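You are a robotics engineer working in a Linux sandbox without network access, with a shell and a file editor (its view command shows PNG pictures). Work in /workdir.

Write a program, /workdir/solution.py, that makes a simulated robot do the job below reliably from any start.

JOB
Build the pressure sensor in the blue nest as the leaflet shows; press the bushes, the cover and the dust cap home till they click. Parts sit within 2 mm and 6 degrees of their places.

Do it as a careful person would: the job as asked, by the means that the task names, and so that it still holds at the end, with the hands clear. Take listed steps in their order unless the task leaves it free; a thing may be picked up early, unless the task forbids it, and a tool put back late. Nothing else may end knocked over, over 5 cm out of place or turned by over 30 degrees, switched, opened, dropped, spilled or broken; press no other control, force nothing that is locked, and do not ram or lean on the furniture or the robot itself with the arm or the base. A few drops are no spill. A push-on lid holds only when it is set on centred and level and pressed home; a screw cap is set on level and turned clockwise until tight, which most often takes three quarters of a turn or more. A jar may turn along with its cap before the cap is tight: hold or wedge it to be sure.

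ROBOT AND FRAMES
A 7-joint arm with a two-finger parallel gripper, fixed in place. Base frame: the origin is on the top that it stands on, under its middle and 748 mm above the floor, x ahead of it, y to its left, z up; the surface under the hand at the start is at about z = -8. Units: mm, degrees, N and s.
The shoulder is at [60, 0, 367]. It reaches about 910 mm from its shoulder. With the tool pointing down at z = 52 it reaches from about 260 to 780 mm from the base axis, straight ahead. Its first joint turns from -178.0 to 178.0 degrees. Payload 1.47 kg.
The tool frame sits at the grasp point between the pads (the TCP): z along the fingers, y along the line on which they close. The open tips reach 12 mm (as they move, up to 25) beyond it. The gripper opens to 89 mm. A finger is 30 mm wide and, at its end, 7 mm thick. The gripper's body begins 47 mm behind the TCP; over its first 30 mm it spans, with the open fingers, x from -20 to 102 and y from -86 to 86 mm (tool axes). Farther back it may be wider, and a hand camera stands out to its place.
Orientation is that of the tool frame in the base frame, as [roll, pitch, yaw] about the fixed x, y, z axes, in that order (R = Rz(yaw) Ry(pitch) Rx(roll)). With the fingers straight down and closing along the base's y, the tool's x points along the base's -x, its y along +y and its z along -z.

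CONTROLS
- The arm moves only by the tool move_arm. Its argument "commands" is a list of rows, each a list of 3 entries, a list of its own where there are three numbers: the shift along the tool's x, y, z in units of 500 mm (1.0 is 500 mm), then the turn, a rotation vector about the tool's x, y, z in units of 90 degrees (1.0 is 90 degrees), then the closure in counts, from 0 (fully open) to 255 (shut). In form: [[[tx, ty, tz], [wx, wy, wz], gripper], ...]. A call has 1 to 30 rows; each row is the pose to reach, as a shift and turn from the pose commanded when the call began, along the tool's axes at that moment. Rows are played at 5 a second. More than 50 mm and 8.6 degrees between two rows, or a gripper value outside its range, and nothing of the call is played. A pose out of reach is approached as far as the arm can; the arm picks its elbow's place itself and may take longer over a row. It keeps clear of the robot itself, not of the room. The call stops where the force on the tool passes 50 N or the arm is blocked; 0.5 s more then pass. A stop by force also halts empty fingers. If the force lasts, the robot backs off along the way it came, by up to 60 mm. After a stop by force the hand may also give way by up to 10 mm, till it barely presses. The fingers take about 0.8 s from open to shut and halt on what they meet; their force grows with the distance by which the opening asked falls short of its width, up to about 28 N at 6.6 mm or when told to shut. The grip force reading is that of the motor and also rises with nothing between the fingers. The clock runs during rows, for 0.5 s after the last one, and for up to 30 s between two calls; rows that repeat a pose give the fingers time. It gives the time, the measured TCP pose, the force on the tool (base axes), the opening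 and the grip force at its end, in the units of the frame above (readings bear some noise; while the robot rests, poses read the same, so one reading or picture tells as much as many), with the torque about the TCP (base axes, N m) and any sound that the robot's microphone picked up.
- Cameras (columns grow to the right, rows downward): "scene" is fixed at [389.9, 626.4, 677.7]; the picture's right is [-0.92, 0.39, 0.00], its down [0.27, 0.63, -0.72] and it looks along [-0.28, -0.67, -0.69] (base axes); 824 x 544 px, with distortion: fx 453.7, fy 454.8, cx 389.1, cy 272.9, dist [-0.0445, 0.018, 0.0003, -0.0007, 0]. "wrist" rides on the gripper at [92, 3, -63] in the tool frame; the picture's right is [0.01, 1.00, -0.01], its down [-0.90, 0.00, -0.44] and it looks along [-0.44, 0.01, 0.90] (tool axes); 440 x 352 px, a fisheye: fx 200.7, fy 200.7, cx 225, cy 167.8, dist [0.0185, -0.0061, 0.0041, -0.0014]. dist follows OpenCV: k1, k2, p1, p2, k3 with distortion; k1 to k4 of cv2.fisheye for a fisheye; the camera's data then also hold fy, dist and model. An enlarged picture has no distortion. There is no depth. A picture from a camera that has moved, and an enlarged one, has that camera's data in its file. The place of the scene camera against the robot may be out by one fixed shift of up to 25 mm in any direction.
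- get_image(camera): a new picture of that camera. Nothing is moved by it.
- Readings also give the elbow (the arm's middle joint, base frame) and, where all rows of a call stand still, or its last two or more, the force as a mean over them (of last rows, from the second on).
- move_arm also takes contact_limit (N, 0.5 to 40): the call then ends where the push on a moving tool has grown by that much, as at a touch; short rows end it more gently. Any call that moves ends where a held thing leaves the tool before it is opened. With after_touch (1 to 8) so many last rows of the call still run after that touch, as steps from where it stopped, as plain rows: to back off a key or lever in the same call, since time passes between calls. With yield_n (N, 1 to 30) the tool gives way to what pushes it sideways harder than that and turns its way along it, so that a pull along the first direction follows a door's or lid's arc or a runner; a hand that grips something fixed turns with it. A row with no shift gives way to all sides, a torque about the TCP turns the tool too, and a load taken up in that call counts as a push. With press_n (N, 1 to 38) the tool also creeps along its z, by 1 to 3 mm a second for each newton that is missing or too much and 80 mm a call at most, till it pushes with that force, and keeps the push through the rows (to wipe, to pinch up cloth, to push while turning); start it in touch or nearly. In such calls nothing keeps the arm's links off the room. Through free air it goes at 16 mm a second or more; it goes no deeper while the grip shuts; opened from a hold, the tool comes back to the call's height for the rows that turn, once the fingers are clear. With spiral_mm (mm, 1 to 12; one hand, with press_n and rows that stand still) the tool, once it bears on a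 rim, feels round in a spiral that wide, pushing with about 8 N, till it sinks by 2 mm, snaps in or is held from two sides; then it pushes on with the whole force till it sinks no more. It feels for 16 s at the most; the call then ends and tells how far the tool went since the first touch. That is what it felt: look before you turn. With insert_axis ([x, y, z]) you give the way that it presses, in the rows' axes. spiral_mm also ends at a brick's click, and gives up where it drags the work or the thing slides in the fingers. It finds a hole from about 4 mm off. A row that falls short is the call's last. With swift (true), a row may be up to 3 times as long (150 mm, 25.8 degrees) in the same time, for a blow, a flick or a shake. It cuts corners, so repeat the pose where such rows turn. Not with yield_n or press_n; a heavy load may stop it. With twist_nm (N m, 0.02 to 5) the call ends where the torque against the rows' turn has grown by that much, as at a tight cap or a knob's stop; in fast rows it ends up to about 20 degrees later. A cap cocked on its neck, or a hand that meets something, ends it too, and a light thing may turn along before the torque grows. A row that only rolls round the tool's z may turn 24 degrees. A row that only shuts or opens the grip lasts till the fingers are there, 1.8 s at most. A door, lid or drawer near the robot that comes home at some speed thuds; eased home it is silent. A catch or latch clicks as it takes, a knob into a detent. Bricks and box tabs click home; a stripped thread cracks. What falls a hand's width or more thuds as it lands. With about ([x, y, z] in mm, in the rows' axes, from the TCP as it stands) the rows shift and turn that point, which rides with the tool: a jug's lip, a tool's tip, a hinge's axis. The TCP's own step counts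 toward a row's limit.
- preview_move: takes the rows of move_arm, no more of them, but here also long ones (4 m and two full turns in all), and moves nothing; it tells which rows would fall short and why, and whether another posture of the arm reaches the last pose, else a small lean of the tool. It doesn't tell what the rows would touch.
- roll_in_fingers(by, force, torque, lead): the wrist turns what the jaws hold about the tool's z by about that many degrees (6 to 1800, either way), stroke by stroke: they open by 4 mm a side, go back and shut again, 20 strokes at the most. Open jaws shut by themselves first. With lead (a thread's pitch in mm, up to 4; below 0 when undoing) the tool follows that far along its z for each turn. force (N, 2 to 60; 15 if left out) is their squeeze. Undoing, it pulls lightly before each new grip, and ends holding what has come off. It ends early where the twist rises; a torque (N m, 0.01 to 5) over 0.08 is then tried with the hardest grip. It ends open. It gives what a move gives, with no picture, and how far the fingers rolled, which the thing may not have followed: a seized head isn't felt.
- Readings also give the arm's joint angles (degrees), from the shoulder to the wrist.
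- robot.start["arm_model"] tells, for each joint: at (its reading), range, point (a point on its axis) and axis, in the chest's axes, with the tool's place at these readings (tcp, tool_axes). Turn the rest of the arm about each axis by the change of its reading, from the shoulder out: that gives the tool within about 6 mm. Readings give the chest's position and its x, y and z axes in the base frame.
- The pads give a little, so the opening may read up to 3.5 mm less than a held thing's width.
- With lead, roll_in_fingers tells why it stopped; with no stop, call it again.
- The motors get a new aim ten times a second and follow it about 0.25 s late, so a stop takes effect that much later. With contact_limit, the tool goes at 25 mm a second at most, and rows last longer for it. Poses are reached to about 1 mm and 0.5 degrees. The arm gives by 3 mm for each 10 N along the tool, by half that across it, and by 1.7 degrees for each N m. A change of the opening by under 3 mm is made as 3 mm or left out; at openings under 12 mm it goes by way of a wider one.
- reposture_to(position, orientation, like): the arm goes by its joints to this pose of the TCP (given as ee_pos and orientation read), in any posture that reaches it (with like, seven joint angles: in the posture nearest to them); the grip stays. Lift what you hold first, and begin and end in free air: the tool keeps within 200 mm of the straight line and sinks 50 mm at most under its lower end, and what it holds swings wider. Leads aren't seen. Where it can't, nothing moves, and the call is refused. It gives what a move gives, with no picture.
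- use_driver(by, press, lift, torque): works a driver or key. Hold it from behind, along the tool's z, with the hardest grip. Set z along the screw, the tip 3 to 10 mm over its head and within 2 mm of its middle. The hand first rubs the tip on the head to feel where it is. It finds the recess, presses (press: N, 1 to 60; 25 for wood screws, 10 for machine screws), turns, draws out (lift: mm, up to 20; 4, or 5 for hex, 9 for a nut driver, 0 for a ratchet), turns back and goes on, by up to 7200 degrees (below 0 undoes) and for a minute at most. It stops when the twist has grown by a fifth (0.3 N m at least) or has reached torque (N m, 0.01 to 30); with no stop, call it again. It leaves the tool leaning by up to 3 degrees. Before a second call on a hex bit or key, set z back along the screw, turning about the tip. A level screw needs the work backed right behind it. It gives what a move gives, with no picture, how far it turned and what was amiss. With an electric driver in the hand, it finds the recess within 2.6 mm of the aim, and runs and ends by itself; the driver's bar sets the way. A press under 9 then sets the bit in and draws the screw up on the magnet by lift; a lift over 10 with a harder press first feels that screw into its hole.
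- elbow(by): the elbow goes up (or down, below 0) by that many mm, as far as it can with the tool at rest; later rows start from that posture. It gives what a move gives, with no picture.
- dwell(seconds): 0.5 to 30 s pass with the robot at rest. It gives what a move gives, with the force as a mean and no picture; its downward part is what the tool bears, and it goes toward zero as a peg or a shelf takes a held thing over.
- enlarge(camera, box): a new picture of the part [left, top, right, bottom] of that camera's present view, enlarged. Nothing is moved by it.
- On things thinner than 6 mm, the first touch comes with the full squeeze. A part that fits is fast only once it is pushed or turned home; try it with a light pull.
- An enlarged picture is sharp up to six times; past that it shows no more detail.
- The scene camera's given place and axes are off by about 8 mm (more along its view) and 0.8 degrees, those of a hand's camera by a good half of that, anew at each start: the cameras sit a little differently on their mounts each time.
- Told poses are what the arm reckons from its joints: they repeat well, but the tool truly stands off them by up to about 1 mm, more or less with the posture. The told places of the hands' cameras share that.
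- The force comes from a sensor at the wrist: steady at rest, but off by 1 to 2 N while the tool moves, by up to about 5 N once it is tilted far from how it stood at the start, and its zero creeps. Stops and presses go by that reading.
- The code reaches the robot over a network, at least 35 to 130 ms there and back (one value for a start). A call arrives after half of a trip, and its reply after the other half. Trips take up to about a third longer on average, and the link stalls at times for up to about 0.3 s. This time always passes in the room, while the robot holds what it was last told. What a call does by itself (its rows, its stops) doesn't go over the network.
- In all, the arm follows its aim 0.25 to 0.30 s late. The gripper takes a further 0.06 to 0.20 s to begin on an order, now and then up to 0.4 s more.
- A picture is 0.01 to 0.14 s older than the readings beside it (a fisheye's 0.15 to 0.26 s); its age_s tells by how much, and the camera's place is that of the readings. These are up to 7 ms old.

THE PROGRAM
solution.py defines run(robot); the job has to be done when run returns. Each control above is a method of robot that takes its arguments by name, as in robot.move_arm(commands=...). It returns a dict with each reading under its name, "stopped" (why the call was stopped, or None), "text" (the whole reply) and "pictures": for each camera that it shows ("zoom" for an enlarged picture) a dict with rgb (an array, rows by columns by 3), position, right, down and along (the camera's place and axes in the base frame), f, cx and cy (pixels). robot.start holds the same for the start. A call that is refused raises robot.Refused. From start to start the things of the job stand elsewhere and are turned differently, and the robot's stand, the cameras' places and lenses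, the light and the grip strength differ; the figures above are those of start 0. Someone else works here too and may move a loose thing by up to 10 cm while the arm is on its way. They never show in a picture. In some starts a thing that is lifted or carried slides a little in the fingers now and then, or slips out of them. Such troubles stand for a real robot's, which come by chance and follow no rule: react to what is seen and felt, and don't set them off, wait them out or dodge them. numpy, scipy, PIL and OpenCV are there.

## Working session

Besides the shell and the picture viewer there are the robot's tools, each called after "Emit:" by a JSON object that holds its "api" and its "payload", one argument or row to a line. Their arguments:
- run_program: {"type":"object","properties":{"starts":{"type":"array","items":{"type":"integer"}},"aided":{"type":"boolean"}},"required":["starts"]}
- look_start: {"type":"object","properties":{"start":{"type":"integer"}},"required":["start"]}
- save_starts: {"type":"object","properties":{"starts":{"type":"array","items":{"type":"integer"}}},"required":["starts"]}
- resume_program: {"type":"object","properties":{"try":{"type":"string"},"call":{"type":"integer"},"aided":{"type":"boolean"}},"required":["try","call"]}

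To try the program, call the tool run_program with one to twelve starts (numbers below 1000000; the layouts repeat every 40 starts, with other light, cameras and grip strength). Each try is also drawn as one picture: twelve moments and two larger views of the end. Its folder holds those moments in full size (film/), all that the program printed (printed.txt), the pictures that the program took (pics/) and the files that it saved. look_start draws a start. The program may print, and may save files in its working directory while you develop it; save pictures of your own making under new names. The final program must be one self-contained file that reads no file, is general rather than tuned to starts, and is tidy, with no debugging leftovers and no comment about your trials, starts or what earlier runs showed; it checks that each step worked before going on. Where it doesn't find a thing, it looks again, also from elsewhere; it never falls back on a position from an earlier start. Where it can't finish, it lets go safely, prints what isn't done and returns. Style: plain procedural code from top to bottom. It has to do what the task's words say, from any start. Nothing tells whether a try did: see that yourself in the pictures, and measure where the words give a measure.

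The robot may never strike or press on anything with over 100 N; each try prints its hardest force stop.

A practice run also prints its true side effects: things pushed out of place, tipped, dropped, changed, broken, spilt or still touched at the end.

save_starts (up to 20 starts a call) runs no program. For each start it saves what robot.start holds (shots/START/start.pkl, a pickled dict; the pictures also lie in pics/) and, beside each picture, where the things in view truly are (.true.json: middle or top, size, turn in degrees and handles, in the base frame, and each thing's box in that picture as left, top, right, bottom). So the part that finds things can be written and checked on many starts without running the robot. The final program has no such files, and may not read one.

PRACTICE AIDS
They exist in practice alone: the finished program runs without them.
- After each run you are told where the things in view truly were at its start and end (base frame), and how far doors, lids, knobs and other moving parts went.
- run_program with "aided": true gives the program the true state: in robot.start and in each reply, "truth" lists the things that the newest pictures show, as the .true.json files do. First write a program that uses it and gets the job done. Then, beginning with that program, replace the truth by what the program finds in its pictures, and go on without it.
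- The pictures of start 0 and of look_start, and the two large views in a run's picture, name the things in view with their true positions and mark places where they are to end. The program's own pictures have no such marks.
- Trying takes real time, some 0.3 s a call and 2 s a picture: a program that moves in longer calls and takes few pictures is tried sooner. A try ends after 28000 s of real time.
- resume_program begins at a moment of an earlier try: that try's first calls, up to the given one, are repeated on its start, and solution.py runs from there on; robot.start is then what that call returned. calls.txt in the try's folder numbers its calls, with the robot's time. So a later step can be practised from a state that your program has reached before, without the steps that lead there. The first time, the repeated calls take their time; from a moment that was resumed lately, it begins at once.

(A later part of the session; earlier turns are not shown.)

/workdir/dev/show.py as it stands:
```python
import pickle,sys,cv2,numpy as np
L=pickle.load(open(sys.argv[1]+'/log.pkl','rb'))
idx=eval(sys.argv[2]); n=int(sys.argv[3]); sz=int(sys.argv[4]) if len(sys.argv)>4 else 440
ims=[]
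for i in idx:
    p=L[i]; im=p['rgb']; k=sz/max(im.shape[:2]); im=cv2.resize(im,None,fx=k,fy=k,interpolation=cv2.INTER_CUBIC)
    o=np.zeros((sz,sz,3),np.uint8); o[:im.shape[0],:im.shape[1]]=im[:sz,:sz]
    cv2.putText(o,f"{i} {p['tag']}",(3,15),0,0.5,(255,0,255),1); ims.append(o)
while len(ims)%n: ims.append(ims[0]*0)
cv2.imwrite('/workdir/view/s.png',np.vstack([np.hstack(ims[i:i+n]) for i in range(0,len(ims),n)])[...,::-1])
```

View /workdir/start0/pics/000_scene.png

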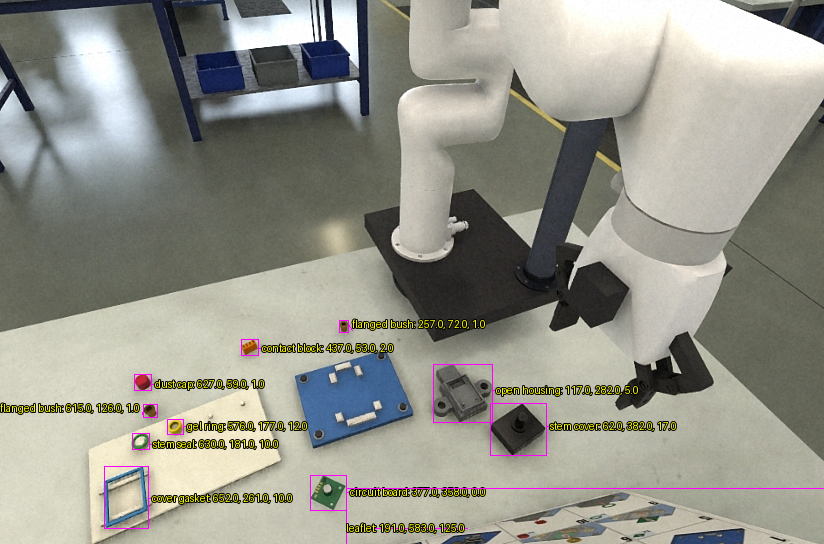

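View /workdir/start0/pics/000_wrist.png

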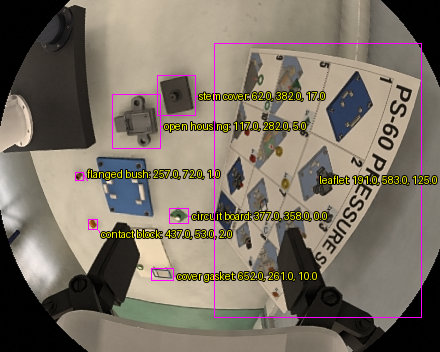

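View /workdir/view/m0.png

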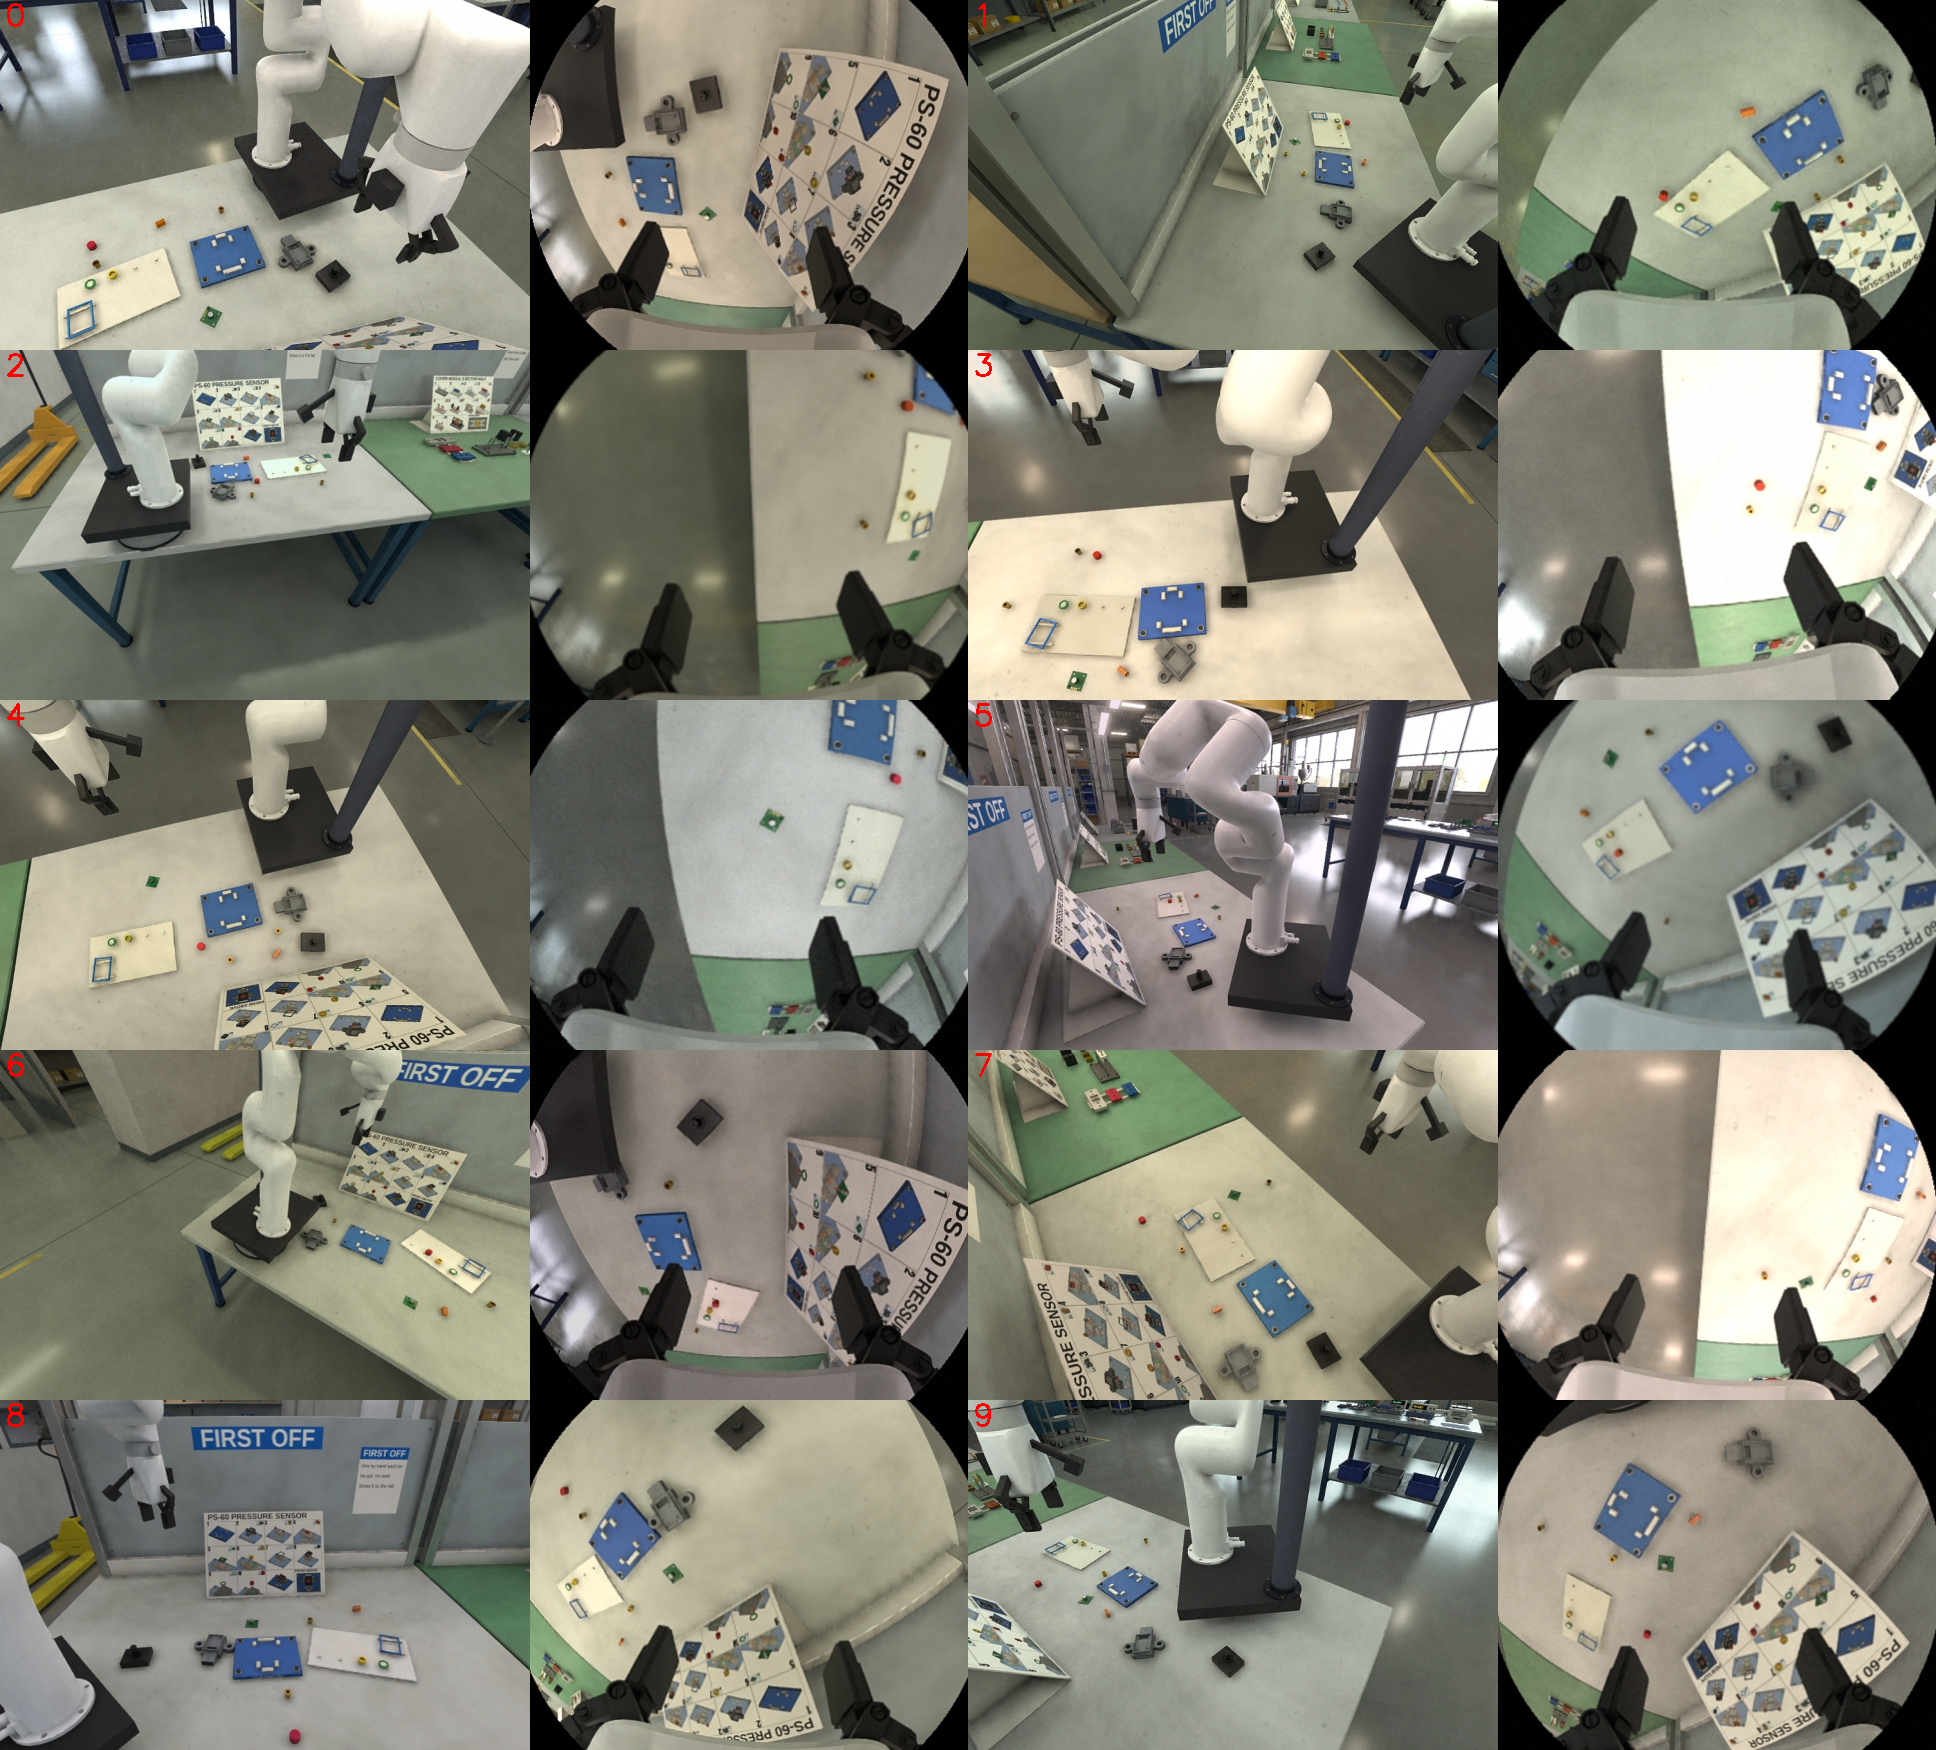

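```bash
cd /workdir && python dev/show.py runs/008_start0 'range(0,24)' 6 330 && cp view/s.png view/s1.png && python dev/show.py runs/008_start0 'range(24,48)' 6 330 && cat dev/a6.py dev/a5.py dev/a7.py
```

```text
from mt import *
import sys
L=pickle.load(open('../runs/007_start0/log.pkl','rb')); L6=pickle.load(open('../runs/006_start0/log.pkl','rb'))
class G:
    def __init__(s,d): s.__dict__.update(d)
def housing(x):
    g=G(x)
    S=[box(-g.a,g.a,-g.b,g.b,0,g.h),box(-g.ca,g.ca,g.cy,-g.b+3,g.c0,g.c1)]; Lp=[]
    for s in (1,-1):
        S+=[lathe(s*g.ex,g.ey,(g.er,0),(g.er,g.eh)),box(*sorted((s*24,s*g.ex)),g.ey-g.ew,g.ey+g.ew,0,g.eh)]
        Lp+=[circ(s*g.ex,g.ey,g.hr,g.eh)]
        S+=[lathe(s*g.pinx,g.piny,(g.pr,g.h),(g.pr,g.ph-1),(g.pr-.7,g.ph))]
        S+=[box(*sorted((s*g.wi,s*g.wo)),-g.vo,g.vo,g.h,g.wh,g.wc),box(-g.wo+1,g.wo-1,*sorted((s*g.vi,s*g.vo)),g.h,g.wh,g.wc)]
    Lp+=[rect(-g.ka,g.ka,g.k0,g.k1,g.kh)]
    return dict(solid=S,loop=Lp)
def cover(x):
    g=G(x)
    return dict(solid=[box(-g.a,g.a,-g.b,g.b,0,g.h,g.c),lathe(0,g.sy,(g.r1,g.h),(g.r1,g.h1)),lathe(0,g.sy,(g.r,g.h1),(g.r,g.h2-g.c2),(g.r-g.c2,g.h2))],loop=[circ(0,g.sy,g.r3,g.h2),circ(0,g.sy,g.r-g.c2,g.h2)])
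def pcb(x):
    g=G(x)
    return dict(solid=[box(-g.a,g.a,-g.b,g.b,0,g.h),box(g.k0,g.k1,g.k2,g.k3,g.h,g.kh),box(g.l0,g.l1,g.l2,g.l3,g.h,g.lh)],blind=[lathe(0,g.sy,(g.r,g.h),(g.r,g.h2-g.c2),(g.r-g.c2,g.h2))],
      loop=[circ(s*g.hx,g.hy,g.hr,g.h) for s in (1,-1)]+[circ(0,g.sy,g.r,g.h2-g.c2),circ(0,g.sy,g.r-g.c2,g.h2)]+[rect(i*g.pp-g.pw,i*g.pp+g.pw,g.p0,g.p1,g.h) for i in (-1.5,-.5,.5,1.5)])
def block(x):
    g=G(x)
    return dict(solid=[cbox(-g.a,g.a,-g.b,g.b,0,g.h,g.c)],loop=[rect(i*g.pp-g.pw,i*g.pp+g.pw,-g.p0,g.p0,g.h2) for i in (-1.5,-.5,.5,1.5)],blind=[box(i*g.pp-g.pw,i*g.pp+g.pw,-g.p0,g.p0,g.h,g.h2) for i in (-1.5,-.5,.5,1.5)])
def bush(x):
    g=G(x)
    return dict(solid=[lathe(0,0,(g.r-g.c,0),(g.r,g.c),(g.r,g.h1+1)),lathe(0,0,(g.R,g.h1),(g.R,g.h))],loop=[circ(0,0,g.ri,g.h),circ(0,0,g.R,g.h)])
def cap(x):
    g=G(x)
    return dict(solid=[lathe(0,0,(g.r,0),(g.r,g.h-g.c),(g.r-g.c,g.h))],loop=[circ(0,0,g.r-g.c,g.h)])
def ring(x):
    g=G(x)
    return dict(solid=[lathe(0,0,(g.r,0),(g.r,g.h))],loop=[circ(0,0,g.ri,g.h),circ(0,0,g.r,g.h)])
def seal(x):
    g=G(x); a=np.radians(np.arange(-90,91,22.5))
    return dict(solid=[lathe(0,0,*zip(g.R+g.r*np.cos(a),g.r+g.r*np.sin(a)))],loop=[])
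def gasket(x):
    g=G(x); S=[]
    for s in (1,-1): S+=[cbox(*sorted((s*g.wi,s*g.wo)),-g.vo,g.vo,0,g.h,g.c),cbox(-g.wo,g.wo,*sorted((s*g.vi,s*g.vo)),0,g.h,g.c)]
    return dict(solid=S)
P={'open housing':(housing,(116.3,296,-8.4,3),dict(a=27,b=34.4,h=17,ca=17.3,cy=-62.6,c0=0,c1=17,ex=43.7,ey=0,er=13.2,eh=15,ew=11.8,hr=7.3,pinx=12.9,piny=21.3,pr=1.7,ph=24,wi=19.8,wo=22.8,vo=30.4,vi=27.4,wh=27,wc=.6,ka=13.5,k0=-26,k1=-14.5,kh=17)),
'stem cover':(cover,(62.3,381.8,-8.4,-80),dict(a=27,b=34.4,h=19,c=.7,sy=0,r1=12.9,h1=22,r=8,h2=49.6,c2=1,r3=2.7)),
'circuit board':(pcb,(377,357.7,-8.4,43.4),dict(a=18.8,b=19.3,h=1.7,k0=-16,k1=-9.7,k2=-16,k3=-10.7,kh=3,l0=10.8,l1=15,l2=-14.8,l3=-12.2,lh=3,sy=0,r=6.4,h2=15.7,c2=1,hx=12.9,hy=12.9,hr=2.25,pp=4.3,pw=1.35,p0=-18.6,p1=-14)),
'contact block':(block,(437,53,-8.4,15),dict(a=12.9,b=5.35,h=18.3,c=.8,pp=6.45,pw=.9,p0=3.8,h2=19.8)),
'flanged bush':(bush,(615,126,-8.4,0),dict(r=6.4,c=.5,h1=15,R=8.5,h=18.2,ri=4.4)),
'dust cap':(cap,(627,59,-8.4,0),dict(r=11,h=17,c=1)),
'gel ring':(ring,(576,177,7.8,0),dict(r=10.2,ri=6.9,h=8.6)),
'stem seal':(seal,(630,181,7.8,0),dict(R=10.7,r=2.15)),
'cover gasket':(gasket,(652,261,7.8,3),dict(wi=23.2,wo=27,vi=30.7,vo=34.4,h=4.3,c=.5))}
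ims=[]
for n,(f,p0,D) in P.items():
    V=[p for p in L if p['tag']==n]; seen=[]
    for p in L6:
        if p['tag']==n and all(np.linalg.norm(p['position']-s)>10 for s in seen): V.append(p); seen.append(p['position'])
    for p in V: p['gam']=True
    E=['e%d_%d'%(i,k) for i in range(len(V)) for k in range(3)]
    x=dict(D,px=p0[0],py=p0[1],pz=p0[2],yaw=p0[3],**{k:0 for k in E})
    def scene(x):
        m=f(x); return [(p,inv(cam(p)@M0)@T(p=[x['e%d_%d'%(i,k)] for k in range(3)])@flat(x['px'],x['py'],x['pz'],x['yaw']),m) for i,p in enumerate(V)]
    fr=['px','py','pz','yaw']; pri={k:0.15 for k in E}; pri.update({k:1 for k in D})
    x=bundle(x,fr,scene,(14,10,8),verbose=False)
    x=bundle(x,fr+E,scene,(8,6),prior=pri,verbose=False)
    x=bundle(x,fr+E+list(D),scene,(8,6,5,4,3,3,2,2),prior=pri,verbose=False); print(n,len(V),'e rms',np.std([x[k] for k in E]).round(2)); pr(x,fr+list(D))
    sc=scene(x); ims+=[overlay(*sc[2],gam=.7)]+([overlay(*sc[1],gam=.7)] if n=='open housing' else [])
save(ims[:4],2); save([cv2.resize(i,(580,580),interpolation=cv2.INTER_AREA) for i in ims[4:]],3,'s2')
from mt import *
L=pickle.load(open('../runs/007_start0/log.pkl','rb'))
V=L[0:14]
def nest(x):
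    g=x
    S=[cbox(-g['a'],g['a'],-g['b'],g['b'],-g['t'],0,g['c'])]; Lp=[]
    B=[(-g['w1'],g['w1'],g['y1'],g['y1']+g['d']),(-g['w2'],g['w2'],g['y2']-g['d'],g['y2']),
       (g['x3'],g['x3']+g['d'],g['y3'],g['y3b']),(-g['x3']-g['d'],-g['x3'],g['y3'],g['y3b']),
       (g['x4'],g['x4']+g['d'],g['y4'],g['y4b']),(-g['x4']-g['d'],-g['x4'],g['y4'],g['y4b'])]
    for b in B: S.append(box(*b,0,g['h'],g['ch'],g['chh'])); Lp.append(rect(*b,g['h'],g['ch']))
    bl=[]
    for sx in (1,-1):
        for sy in (1,-1):
            S.append(lathe(sx*g['bx'],sy*g['by'],(g['br'],0),(g['br'],g['bh']))); bl.append(lathe(sx*72,sy*55,(7,0),(7,8)))
    return dict(solid=S,loop=Lp,blind=bl)
D=dict(a=84,b=67,t=10,c=1,w1=23.5,y1=50,d=11,w2=14,y2=-44.5,x3=27,y3=30,y3b=45,x4=17.7,y4=-42,y4b=-27,h=9,ch=2.5,chh=2.5,bx=71.5,by=54.5,br=8,bh=1.5)
x=dict(D,px=293,py=220,pz=2,pa=0,pb=0,yaw=-3,m0=0,m1=0,m2=0,m3=0,m4=0,m5=0,fs=0)
def mount(x): return Tv([x['m%d'%i] for i in range(6)])
def pose(x): return Tv([x['px'],x['py'],x['pz'],x['pa'],x['pb'],x['yaw']])

fr=['px','py','pz','yaw','pa','pb']+['m%d'%i for i in range(6)]
def scene(x):
    m=nest(x); out=[]
    for i,p in enumerate(V):
        K=np.diag([1+x['fs']/100,1+x['fs']/100,1,1]); K[0,2]=x.get('du',0)/p['f']; K[1,2]=x.get('dv',0)/p['f']
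        out.append((p,K@inv(cam(p)@mount(x))@T(p=[x.get('e%d%d'%(i,k),0) for k in range(3)])@pose(x),m))
    return out
x=pickle.load(open('nestfit2.pkl','rb'))
x=bundle(x,fr+list(D),scene,(6,5,4,3,3,2,2,2,2),verbose=False); pr(x)
bundle(x,fr,scene,(2,))
pickle.dump(x,open('nestfit3.pkl','wb'))
y=bundle(dict(x,du=0,dv=0),fr+list(D)+['fs','du','dv'],scene,(2,2,2)); pr(y)
E=['e%d%d'%(i,k) for i in range(14) for k in range(3)]
y=bundle(dict(x,**{k:0 for k in E}),fr+list(D)+E,scene,(3,2,2,2),prior={k:0.3 for k in E}); pr(y,fr+['a','b']); print(np.array([y[k] for k in E]).reshape(-1,3).round(2))
from mt import *
L=pickle.load(open('../runs/007_start0/log.pkl','rb')); L6=pickle.load(open('../runs/006_start0/log.pkl','rb'))
class G:
    def __init__(s,d): s.__dict__.update(d)
def housing(x):
    g=G(x)
    S=[box(-25,25,-32,32,0,g.h),box(-g.ca,g.ca,g.cy,-30,g.c0,g.c1),box(-g.wo,g.wo,-g.vo,g.vo,g.h,g.wh,g.wc)]; Lp=[]; B=[]
    S=S[:2]; B=[box(-g.wo,g.wo,-g.vo,g.vo,g.h,g.kh)]
    for s in (1,-1):
        S+=[lathe(s*40,0,(13,0),(13,g.eh))]
        B+=[box(*sorted((s*24,s*33)),-11,11,0,13)]
        Lp+=[circ(s*40,0,g.hr,g.eh)]
        S+=[lathe(s*g.pinx,g.piny,(g.pr,g.kh),(g.pr,g.ph-g.pc),(g.pr-g.pc,g.ph))]
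        S+=[box(*sorted((s*g.wi,s*g.wo)),-g.vo,g.vo,g.h,g.wh,g.wc),box(-g.wo+1,g.wo-1,*sorted((s*g.vi,s*g.vo)),g.h,g.wh,g.wc)]
    Lp+=[rect(-g.ka,g.ka,g.k0,g.k1,g.kh),rect(-g.wi,g.wi,-g.vi,g.vi,g.kh),rect(-25,25,-32,32,g.h)]
    return dict(solid=S,loop=Lp,blind=B)
n='open housing'; D=dict(h=16,ca=16,cy=-58,c0=0,c1=16,eh=13,hr=6.8,pinx=12,piny=19,pr=1.5,ph=25,pc=.6,wi=18.6,wo=21,vo=28,vi=25.6,wh=25,wc=.5,ka=12.4,k0=-24.2,k1=-13.4,kh=20)
V=[p for p in L if p['tag']==n]+L6[33:39]
for p in V: p['gam']=True
E=['e%d_%d'%(i,k) for i in range(len(V)) for k in range(3)]
x=dict(D,px=116.23,py=295.88,pz=-8.6,yaw=3.15,**{k:0 for k in E})
def scene(x):
    m=housing(x); return [(p,inv(cam(p)@M0)@T(p=[x['e%d_%d'%(i,k)] for k in range(3)])@flat(x['px'],x['py'],x['pz'],x['yaw'])@np.diag([1.075]*3+[1]),m) for i,p in enumerate(V)]
fr=['px','py','pz','yaw']; pri={k:0.15 for k in E}; pri.update({k:1 for k in D})
x=bundle(x,fr+E,scene,(4,3),prior=pri,verbose=False)
x=bundle(x,fr+E+list(D),scene,(4,3,3,2,2,2),prior=pri,verbose=False); pr(x,fr+list(D))
ims=[overlay(*scene(x)[2],gam=.7)]
def tip(w): return -30.04+np.sqrt(55**2-(w/2-8.94)**2)
def fingers(x,w):
    g=G(x); S=[];B=[]; z=tip(w)+g.dz
    for s in (1,-1):
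        y=lambda a,b: sorted((s*(w/2+g.dy+a),s*(w/2+g.dy+b)))
        S+=[np.vstack([box(-g.a,g.a,*y(0,g.t1),z-38,z-g.z1-g.c),box(-g.a+g.c,g.a-g.c,*y(0,g.t1),z-38,z-g.z1)]),np.vstack([box(-g.a2,g.a2,*y(g.t1,g.t2),z-40,z-g.c2),box(-g.a2+g.c2,g.a2-g.c2,*y(g.t1,g.t2),z-40,z)]),box(-g.a3,g.a3,*y(g.t2,g.t3),z-45,z-g.z3)]
        B+=[box(-19,19,*y(-2,60),z-90,z-36)]
    return dict(solid=S,blind=B)
D=dict(dz=0,dy=0,a=15,t1=2,z1=1,c=1.5,a2=16,t2=6,c2=1.5,a3=8,t3=12,z3=10)
for idx in ([2,3],[10,11],[9],[13],[15],[17]):
    V=[L6[i] for i in idx]
    def scene(x): return [(p,inv(cam(p)@M0)@T(p['pose'][1],p['pose'][0])@T(p=[x['ox'],x['oy'],0]),fingers(x,p['width'])) for p in V]
    x=bundle(dict(D,ox=0,oy=0),list(D)+['ox','oy'],scene,(10,8,6,4,3,2,2),verbose=False); print(V[0]['width'],end=' '); pr(x)
    if idx[0] in (2,10,15): ims.append(overlay(*scene(x)[-1],gam=.6))
save(ims,2)
```

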